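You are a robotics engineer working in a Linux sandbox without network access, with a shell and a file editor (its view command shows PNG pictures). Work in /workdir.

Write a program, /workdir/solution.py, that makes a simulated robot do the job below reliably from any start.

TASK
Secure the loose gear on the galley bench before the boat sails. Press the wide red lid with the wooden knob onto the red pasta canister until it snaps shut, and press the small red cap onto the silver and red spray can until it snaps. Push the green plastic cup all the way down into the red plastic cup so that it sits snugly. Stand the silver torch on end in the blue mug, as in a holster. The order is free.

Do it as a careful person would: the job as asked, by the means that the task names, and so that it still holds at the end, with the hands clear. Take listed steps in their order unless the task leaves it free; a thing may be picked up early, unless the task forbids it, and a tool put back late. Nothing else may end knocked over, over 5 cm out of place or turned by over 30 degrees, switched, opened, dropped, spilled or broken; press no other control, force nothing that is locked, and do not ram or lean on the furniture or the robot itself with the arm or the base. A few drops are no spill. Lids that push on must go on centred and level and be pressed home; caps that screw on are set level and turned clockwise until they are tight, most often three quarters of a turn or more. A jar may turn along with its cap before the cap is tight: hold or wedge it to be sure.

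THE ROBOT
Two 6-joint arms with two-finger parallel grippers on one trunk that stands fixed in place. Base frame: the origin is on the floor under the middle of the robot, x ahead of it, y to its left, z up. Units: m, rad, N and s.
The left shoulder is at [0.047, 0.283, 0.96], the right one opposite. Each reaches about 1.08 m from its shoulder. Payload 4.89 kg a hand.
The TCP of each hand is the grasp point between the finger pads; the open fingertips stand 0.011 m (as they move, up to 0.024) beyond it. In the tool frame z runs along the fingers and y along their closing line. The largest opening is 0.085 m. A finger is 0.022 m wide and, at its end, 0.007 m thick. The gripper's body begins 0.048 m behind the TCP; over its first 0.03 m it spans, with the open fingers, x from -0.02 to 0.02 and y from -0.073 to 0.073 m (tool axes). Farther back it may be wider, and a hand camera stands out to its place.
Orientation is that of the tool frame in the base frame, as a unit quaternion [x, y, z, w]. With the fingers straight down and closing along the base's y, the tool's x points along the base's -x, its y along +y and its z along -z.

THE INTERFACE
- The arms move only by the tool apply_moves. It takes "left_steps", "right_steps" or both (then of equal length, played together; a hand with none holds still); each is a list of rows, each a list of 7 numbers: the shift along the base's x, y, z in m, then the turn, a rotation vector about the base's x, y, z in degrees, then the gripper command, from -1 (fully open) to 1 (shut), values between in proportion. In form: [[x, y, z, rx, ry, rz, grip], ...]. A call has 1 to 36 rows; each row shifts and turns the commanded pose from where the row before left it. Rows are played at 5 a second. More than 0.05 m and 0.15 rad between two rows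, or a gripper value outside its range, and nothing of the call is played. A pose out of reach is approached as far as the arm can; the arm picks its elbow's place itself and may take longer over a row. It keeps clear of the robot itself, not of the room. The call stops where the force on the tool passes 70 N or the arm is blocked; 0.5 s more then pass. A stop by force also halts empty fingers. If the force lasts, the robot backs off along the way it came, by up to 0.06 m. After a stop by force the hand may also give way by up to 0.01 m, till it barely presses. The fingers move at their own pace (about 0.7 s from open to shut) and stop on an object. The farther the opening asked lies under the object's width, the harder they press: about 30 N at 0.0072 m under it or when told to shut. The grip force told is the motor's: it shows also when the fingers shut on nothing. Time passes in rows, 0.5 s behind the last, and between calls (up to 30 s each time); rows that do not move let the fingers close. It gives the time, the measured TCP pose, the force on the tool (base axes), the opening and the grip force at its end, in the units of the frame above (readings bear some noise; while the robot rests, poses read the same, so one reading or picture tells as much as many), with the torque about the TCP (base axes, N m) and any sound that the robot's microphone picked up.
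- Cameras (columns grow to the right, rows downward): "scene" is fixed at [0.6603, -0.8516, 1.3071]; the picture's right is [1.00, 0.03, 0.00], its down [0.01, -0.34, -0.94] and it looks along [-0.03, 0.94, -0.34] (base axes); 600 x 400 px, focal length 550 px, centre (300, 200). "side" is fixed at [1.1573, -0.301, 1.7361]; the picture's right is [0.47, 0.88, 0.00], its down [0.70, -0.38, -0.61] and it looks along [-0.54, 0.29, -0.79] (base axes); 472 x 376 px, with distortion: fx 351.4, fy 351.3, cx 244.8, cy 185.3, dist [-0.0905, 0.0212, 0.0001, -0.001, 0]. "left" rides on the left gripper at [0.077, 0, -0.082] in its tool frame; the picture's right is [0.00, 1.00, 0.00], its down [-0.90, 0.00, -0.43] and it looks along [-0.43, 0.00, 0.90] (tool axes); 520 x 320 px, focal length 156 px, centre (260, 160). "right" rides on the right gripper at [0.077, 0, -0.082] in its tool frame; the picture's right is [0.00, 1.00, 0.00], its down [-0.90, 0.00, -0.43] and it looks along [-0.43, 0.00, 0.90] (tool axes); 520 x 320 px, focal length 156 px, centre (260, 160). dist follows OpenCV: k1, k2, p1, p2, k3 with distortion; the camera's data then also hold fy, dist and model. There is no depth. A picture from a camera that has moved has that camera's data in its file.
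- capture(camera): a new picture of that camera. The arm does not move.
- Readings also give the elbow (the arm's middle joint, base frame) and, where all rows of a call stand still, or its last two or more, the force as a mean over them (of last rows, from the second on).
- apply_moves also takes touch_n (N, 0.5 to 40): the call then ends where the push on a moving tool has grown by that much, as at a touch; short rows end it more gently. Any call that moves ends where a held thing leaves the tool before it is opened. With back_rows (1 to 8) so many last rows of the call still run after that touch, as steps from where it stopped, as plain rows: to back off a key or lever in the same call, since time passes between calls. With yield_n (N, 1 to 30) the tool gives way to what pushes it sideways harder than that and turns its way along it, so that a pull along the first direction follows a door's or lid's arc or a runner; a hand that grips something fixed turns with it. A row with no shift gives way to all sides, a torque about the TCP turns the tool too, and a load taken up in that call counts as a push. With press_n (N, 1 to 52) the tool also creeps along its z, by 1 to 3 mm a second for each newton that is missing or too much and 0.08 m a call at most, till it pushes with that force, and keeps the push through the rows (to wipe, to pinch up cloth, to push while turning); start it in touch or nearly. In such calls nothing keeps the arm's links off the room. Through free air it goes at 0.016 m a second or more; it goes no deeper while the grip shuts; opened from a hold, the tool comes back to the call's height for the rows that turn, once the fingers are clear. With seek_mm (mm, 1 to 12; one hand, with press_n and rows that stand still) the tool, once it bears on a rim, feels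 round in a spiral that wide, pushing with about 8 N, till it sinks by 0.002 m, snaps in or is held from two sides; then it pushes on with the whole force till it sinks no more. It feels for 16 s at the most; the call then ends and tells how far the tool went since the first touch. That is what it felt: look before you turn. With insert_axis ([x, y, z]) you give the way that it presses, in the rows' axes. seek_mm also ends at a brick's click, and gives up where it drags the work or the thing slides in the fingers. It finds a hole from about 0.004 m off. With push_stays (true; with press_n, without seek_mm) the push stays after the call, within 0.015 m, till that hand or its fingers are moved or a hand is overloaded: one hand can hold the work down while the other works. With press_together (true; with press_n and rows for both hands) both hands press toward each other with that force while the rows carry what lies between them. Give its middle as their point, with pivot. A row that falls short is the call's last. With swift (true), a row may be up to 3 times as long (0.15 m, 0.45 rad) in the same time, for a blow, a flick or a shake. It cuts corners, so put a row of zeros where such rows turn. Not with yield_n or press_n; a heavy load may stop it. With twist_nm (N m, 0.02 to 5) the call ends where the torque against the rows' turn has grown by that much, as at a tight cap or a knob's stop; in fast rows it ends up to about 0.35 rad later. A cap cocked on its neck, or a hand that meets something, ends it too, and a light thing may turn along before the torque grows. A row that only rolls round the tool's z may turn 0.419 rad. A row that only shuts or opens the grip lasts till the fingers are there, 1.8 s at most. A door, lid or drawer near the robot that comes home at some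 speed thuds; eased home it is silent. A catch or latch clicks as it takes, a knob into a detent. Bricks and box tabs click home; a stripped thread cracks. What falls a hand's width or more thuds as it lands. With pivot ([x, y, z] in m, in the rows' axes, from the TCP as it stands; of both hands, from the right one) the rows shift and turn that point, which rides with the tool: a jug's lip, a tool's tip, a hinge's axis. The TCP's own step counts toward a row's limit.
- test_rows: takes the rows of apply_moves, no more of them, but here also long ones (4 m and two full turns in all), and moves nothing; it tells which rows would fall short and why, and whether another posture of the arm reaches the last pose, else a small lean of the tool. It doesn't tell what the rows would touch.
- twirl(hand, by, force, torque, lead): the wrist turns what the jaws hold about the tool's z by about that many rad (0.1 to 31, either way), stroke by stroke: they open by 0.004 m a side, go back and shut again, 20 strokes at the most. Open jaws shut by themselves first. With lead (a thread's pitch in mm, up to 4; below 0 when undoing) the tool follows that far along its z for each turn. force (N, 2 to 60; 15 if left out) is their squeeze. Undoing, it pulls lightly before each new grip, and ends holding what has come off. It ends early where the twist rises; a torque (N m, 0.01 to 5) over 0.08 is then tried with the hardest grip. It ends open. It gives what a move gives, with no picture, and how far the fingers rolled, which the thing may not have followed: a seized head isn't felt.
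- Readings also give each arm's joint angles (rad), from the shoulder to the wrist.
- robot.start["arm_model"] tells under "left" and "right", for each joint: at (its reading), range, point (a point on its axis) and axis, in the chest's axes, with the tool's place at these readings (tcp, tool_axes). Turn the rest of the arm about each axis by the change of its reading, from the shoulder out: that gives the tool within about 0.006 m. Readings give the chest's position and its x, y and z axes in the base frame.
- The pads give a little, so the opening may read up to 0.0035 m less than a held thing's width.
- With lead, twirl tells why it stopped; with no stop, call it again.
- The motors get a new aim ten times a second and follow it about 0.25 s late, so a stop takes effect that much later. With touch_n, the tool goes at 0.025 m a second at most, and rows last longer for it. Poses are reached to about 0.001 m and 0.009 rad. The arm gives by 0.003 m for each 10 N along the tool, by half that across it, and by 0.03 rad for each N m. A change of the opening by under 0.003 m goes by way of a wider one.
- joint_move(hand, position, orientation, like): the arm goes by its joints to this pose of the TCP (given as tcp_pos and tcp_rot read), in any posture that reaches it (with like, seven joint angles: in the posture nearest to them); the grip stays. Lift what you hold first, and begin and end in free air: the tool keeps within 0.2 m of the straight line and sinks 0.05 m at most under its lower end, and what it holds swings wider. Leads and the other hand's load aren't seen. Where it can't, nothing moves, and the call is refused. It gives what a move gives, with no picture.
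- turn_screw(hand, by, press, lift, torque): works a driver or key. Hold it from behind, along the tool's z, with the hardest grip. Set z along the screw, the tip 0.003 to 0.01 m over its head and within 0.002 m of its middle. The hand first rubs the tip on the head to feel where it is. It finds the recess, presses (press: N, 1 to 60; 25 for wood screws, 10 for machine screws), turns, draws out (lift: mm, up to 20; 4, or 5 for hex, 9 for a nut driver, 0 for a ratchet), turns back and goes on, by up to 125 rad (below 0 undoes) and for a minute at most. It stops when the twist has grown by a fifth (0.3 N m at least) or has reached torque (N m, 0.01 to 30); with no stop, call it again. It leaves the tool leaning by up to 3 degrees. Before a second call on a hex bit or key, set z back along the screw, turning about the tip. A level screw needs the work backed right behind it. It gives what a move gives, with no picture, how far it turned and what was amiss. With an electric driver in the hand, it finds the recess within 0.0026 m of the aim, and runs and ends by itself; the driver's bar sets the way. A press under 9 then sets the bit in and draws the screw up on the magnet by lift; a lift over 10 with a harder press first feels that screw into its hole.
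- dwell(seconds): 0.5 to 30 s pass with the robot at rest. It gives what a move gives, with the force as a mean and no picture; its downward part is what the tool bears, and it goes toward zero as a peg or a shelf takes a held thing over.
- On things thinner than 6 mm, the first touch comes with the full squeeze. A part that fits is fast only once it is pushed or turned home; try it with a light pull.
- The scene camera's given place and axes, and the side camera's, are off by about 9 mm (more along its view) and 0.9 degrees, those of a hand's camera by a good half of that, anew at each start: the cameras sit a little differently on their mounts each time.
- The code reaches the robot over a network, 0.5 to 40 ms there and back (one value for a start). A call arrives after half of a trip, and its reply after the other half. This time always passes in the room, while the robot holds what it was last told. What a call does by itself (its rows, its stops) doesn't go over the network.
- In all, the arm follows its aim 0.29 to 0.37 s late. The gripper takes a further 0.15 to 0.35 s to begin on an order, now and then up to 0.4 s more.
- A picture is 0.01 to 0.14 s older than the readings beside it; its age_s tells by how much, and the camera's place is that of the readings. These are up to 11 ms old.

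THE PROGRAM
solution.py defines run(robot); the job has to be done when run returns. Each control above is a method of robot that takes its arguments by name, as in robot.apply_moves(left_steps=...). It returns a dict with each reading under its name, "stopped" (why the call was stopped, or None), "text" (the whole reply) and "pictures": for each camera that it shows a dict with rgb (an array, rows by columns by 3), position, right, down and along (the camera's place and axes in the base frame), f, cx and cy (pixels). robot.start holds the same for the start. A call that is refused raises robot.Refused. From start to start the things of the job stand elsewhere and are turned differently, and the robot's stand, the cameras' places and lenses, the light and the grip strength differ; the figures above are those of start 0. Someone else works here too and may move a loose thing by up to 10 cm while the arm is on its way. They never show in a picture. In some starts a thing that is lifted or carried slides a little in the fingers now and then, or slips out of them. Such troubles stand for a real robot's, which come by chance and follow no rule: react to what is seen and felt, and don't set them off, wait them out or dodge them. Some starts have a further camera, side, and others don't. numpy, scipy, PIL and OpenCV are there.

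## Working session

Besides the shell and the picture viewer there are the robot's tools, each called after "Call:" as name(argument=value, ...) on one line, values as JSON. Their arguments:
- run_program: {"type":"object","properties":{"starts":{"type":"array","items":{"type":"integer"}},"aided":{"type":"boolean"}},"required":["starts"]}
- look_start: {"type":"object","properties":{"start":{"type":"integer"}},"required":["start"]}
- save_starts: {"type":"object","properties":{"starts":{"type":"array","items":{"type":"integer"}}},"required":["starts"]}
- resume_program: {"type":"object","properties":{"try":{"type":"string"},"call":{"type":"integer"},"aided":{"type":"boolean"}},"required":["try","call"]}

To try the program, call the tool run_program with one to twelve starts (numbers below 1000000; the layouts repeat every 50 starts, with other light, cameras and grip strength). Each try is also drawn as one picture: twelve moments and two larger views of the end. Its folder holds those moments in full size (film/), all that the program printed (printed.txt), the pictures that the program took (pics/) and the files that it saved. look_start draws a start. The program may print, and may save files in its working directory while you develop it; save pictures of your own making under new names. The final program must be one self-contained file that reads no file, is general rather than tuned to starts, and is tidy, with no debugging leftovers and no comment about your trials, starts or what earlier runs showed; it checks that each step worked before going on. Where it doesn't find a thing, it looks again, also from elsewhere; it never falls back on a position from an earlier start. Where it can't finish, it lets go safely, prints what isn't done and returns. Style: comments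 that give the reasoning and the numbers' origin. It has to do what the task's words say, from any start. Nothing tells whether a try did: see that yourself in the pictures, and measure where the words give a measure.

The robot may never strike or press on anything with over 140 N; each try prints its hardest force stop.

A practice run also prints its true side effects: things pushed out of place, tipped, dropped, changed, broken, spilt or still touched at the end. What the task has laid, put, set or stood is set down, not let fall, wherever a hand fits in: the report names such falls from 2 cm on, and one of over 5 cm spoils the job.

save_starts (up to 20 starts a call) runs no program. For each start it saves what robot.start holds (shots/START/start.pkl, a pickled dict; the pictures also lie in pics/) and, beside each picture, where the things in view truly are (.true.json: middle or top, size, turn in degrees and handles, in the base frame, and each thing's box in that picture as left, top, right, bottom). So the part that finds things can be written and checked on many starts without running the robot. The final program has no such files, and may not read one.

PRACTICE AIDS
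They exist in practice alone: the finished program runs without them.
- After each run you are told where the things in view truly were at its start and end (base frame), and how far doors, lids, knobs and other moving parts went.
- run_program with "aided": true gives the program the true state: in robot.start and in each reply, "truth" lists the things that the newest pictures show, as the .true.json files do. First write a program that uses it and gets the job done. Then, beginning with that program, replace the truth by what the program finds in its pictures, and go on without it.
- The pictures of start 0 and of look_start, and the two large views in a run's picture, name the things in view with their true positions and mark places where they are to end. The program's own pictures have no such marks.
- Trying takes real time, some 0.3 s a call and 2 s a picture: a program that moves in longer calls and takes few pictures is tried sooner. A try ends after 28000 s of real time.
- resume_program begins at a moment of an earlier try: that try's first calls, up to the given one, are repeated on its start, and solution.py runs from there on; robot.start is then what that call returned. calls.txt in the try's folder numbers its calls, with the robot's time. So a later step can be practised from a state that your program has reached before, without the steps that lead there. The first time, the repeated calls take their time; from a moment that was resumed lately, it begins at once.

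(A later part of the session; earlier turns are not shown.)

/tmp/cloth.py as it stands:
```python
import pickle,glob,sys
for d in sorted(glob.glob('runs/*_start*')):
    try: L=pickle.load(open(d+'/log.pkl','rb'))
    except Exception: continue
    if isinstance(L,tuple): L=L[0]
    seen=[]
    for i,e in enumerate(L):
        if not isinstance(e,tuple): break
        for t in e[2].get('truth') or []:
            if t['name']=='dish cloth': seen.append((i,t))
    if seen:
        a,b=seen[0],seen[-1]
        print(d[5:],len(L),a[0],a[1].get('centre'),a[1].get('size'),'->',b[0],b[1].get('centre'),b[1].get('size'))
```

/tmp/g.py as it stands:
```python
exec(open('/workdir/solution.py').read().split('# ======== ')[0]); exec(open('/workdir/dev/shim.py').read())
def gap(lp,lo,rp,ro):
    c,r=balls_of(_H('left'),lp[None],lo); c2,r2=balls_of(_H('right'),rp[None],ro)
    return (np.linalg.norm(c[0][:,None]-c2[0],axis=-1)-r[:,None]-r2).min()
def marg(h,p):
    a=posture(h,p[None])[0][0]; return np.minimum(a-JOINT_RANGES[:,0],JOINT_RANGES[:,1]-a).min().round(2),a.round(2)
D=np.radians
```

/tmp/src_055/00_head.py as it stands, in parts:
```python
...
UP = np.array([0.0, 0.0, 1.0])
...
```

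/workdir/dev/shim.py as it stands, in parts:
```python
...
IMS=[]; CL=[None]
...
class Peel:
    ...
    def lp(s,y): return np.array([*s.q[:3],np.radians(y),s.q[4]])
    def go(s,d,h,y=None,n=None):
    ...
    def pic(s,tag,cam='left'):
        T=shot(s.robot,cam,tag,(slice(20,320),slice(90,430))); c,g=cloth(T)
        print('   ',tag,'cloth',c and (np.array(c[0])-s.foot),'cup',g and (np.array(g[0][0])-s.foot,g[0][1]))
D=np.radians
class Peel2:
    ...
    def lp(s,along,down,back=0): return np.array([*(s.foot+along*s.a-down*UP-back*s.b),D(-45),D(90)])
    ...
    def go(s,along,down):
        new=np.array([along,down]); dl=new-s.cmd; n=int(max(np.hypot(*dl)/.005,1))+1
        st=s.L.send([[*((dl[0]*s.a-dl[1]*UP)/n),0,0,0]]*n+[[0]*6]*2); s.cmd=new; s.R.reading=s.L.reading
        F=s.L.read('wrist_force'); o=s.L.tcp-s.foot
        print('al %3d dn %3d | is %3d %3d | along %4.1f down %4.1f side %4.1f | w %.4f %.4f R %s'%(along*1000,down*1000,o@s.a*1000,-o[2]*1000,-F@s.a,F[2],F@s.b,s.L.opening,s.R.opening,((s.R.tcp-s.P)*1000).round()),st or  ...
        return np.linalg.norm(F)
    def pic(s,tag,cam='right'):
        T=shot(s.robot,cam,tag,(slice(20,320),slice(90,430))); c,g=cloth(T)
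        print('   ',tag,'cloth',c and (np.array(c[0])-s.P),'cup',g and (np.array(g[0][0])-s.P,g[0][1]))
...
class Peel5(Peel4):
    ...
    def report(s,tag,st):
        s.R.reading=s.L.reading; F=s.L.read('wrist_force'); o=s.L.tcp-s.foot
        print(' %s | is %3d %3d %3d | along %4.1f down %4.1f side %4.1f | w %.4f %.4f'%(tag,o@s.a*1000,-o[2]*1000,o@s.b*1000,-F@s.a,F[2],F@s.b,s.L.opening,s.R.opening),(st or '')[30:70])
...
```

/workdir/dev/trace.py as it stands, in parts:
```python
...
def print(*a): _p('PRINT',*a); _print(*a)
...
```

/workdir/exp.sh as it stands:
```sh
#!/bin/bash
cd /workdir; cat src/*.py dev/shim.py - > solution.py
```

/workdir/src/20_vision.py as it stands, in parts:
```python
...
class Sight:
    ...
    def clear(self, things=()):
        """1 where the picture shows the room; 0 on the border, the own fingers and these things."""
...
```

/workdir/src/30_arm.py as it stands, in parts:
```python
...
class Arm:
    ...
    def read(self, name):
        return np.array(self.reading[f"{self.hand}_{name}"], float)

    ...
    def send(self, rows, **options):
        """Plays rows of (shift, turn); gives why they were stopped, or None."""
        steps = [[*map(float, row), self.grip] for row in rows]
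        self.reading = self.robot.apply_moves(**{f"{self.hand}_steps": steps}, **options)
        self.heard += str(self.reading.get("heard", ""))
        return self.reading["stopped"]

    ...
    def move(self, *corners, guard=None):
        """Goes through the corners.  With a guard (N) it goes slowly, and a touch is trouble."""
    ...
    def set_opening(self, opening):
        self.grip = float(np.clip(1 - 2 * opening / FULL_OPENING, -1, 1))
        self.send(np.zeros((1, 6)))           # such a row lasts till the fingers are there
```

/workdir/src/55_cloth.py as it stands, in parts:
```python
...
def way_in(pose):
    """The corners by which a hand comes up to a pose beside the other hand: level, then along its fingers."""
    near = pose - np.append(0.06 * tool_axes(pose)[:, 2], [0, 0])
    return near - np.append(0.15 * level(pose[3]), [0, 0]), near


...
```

Call:
resume_program(try="057_start244", call=136, aided=true)

```text
start 244: the program ran to its end; ended at 442 s after 41 calls; force stops 0; side effects: beaker is still touched; dish cloth is still touched; picture: runs/062_start244/film.png
truly, at the start (base frame, m): canister middle [0.789, -0.22, 0.927], turned 144.0 degrees; penetrating oil can middle [0.563, 0.201, 0.941], turned 150.0 degrees; plastic cup middle [0.916, 0.229, 0.911], turned -151.0 degrees; spare beaker top [0.761, -0.053, 0.864], turned -178.0 degrees; torch middle [0.653, 0.003, 0.882], turned 92.0 degrees; mug blue top [0.563, -0.186, 0.864], turned 92.0 degrees; enamel mug middle [0.562, -0.171, 0.9], turned 92.0 degrees
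truly, at the end (base frame, m): canister middle [0.789, -0.22, 0.927], turned 144.0 degrees; penetrating oil can middle [0.563, 0.201, 0.941], turned 149.0 degrees; plastic cup middle [0.559, -0.093, 1.3], turned 139.0 degrees; spare beaker top [0.761, -0.053, 0.864], turned -178.0 degrees; torch middle [0.564, -0.189, 0.946], turned 110.0 degrees; dish cloth middle [0.562, -0.089, 1.232]; lid middle [0.789, -0.22, 1.003], turned -80.0 degrees; lid middle [0.563, 0.201, 1.013], turned -111.0 degrees; enamel mug middle [0.562, -0.171, 0.9], turned 92.0 degrees; plastic cup middle [0.761, -0.053, 0.91], turned -178.0 degrees
touch True 0.0162
    in cloth [ 158.  151. -110.] cup (array([ 142.,   34., -105.]), 1)
deep 0.0153 w 0.0652 f 41.1 [ 0.6 -1.4  0. ]
    shut cloth [ 158.  151. -110.] cup (array([ 141.,   33., -106.]), 1)
w 0.0659
    level cloth [-8. 87. -2.] cup (array([45.,  0.,  0.]), 90)
    level cloth [-7. 87. -1.] cup (array([45.,  0.,  0.]), 90)
pinch 0 0.085 0 w 0.0048
 to   0 200 | is   0  90 | along  0.1 down  1.9 side  0.4 | w 0.0048 0.0659 the force on the tool changed 
    3N cloth [-4. 91.  2.] cup (array([45.,  1.,  0.]), 89)
 tug 90 5 | is   0  95   0 | along -0.1 down  3.7 side -2.9 | w 0.0041 0.0655 
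    5N cloth [-3. 93.  3.] cup (array([45.,  2.,  0.]), 89)
 tug 90 5 | is   0  98   0 | along -0.7 down  4.2 side -2.0 | w 0.0041 0.0655 
    5N cloth [-3. 95.  3.] cup (array([45.,  2.,  0.]), 86)
 to  30  79 | is  30  80 | along -0.2 down -0.2 side  0.4 | w 0.0041 0.0655 
 tug 60 6 | is  38  94   0 | along  3.0 down  3.3 side -1.8 | w 0.0046 0.0648 
 tug 60 6 | is  40  98   0 | along  2.8 down  4.9 side -1.0 | w 0.0046 0.0648 
    60 cloth [27. 97.  1.] cup (array([46.,  3.,  1.]), 81)
 to  49  62 | is  50  64 | along -0.7 down  0.3 side  0.1 | w 0.0046 0.0648 
 tug 35 6 | is  64  74   0 | along  5.4 down  1.1 side -1.8 | w 0.0052 0.0648 
 tug 35 6 | is  64  74   0 | along  5.6 down  3.6 side -3.2 | w 0.0052 0.0648 
    35 cloth [47. 80.  1.] cup (array([47.,  2.,  1.]), 81)
 to  56  48 | is  61  59 | along  0.4 down -2.0 side -0.1 | w 0.0047 0.0648 the force on the tool changed 
 tug 5 6 | is  68  59   0 | along  7.4 down  0.5 side -1.4 | w 0.0053 0.0648 
 tug 5 6 | is  69  59   0 | along  6.1 down  1.4 side -2.1 | w 0.0054 0.0648 
 tug 5 6 | is  69  59   0 | along  6.0 down  0.6 side -2.3 | w 0.0049 0.0648 
 tug 5 6 | is  70  59   0 | along  6.7 down  0.5 side -2.6 | w 0.0056 0.0648 
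 tug 5 6 | is  69  60   0 | along  6.6 down  0.8 side -2.3 | w 0.0052 0.0648 
    20 cloth [52. 68.  1.] cup (array([47.,  0.,  1.]), 80)
```

```bash
cd /workdir && ls runs | tail -3
```

```text
060_start244
061_start244
062_start244
```

View /workdir/runs/062_start244/m.png

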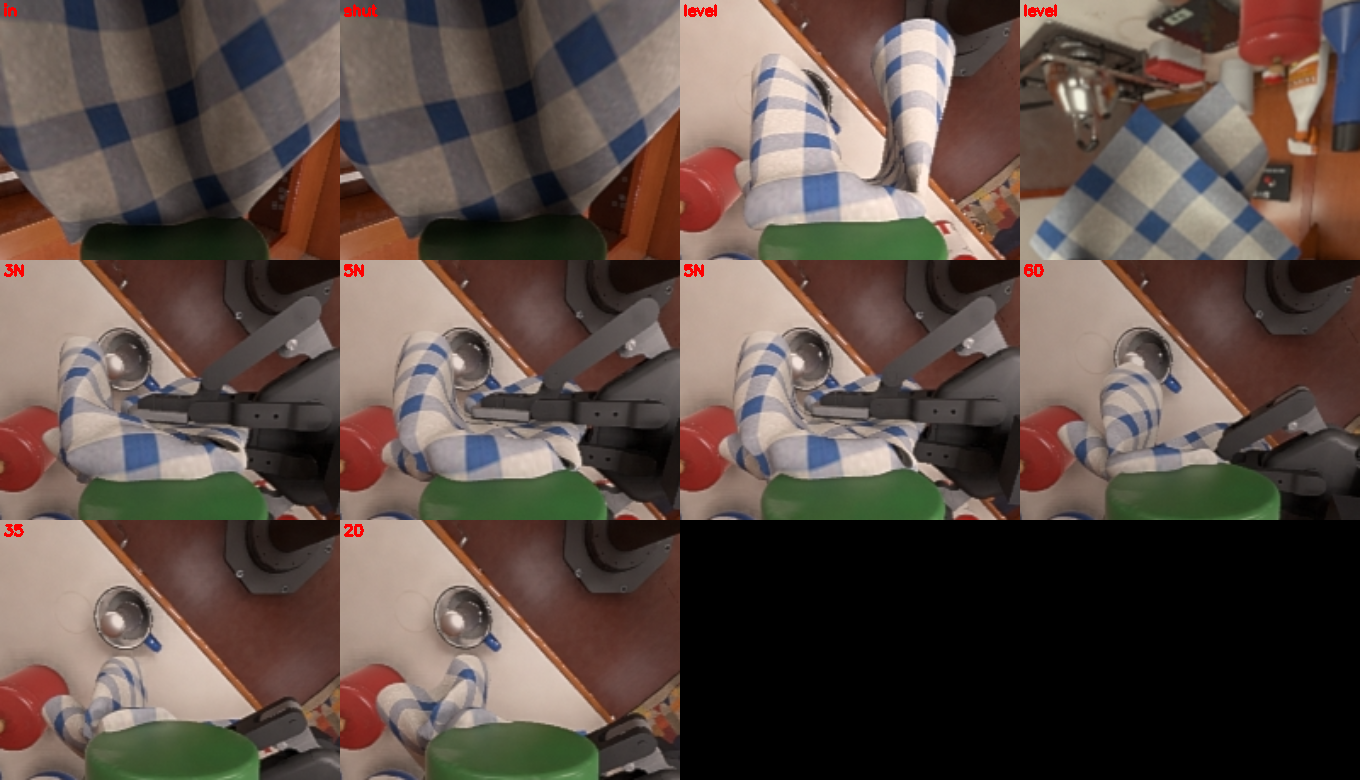

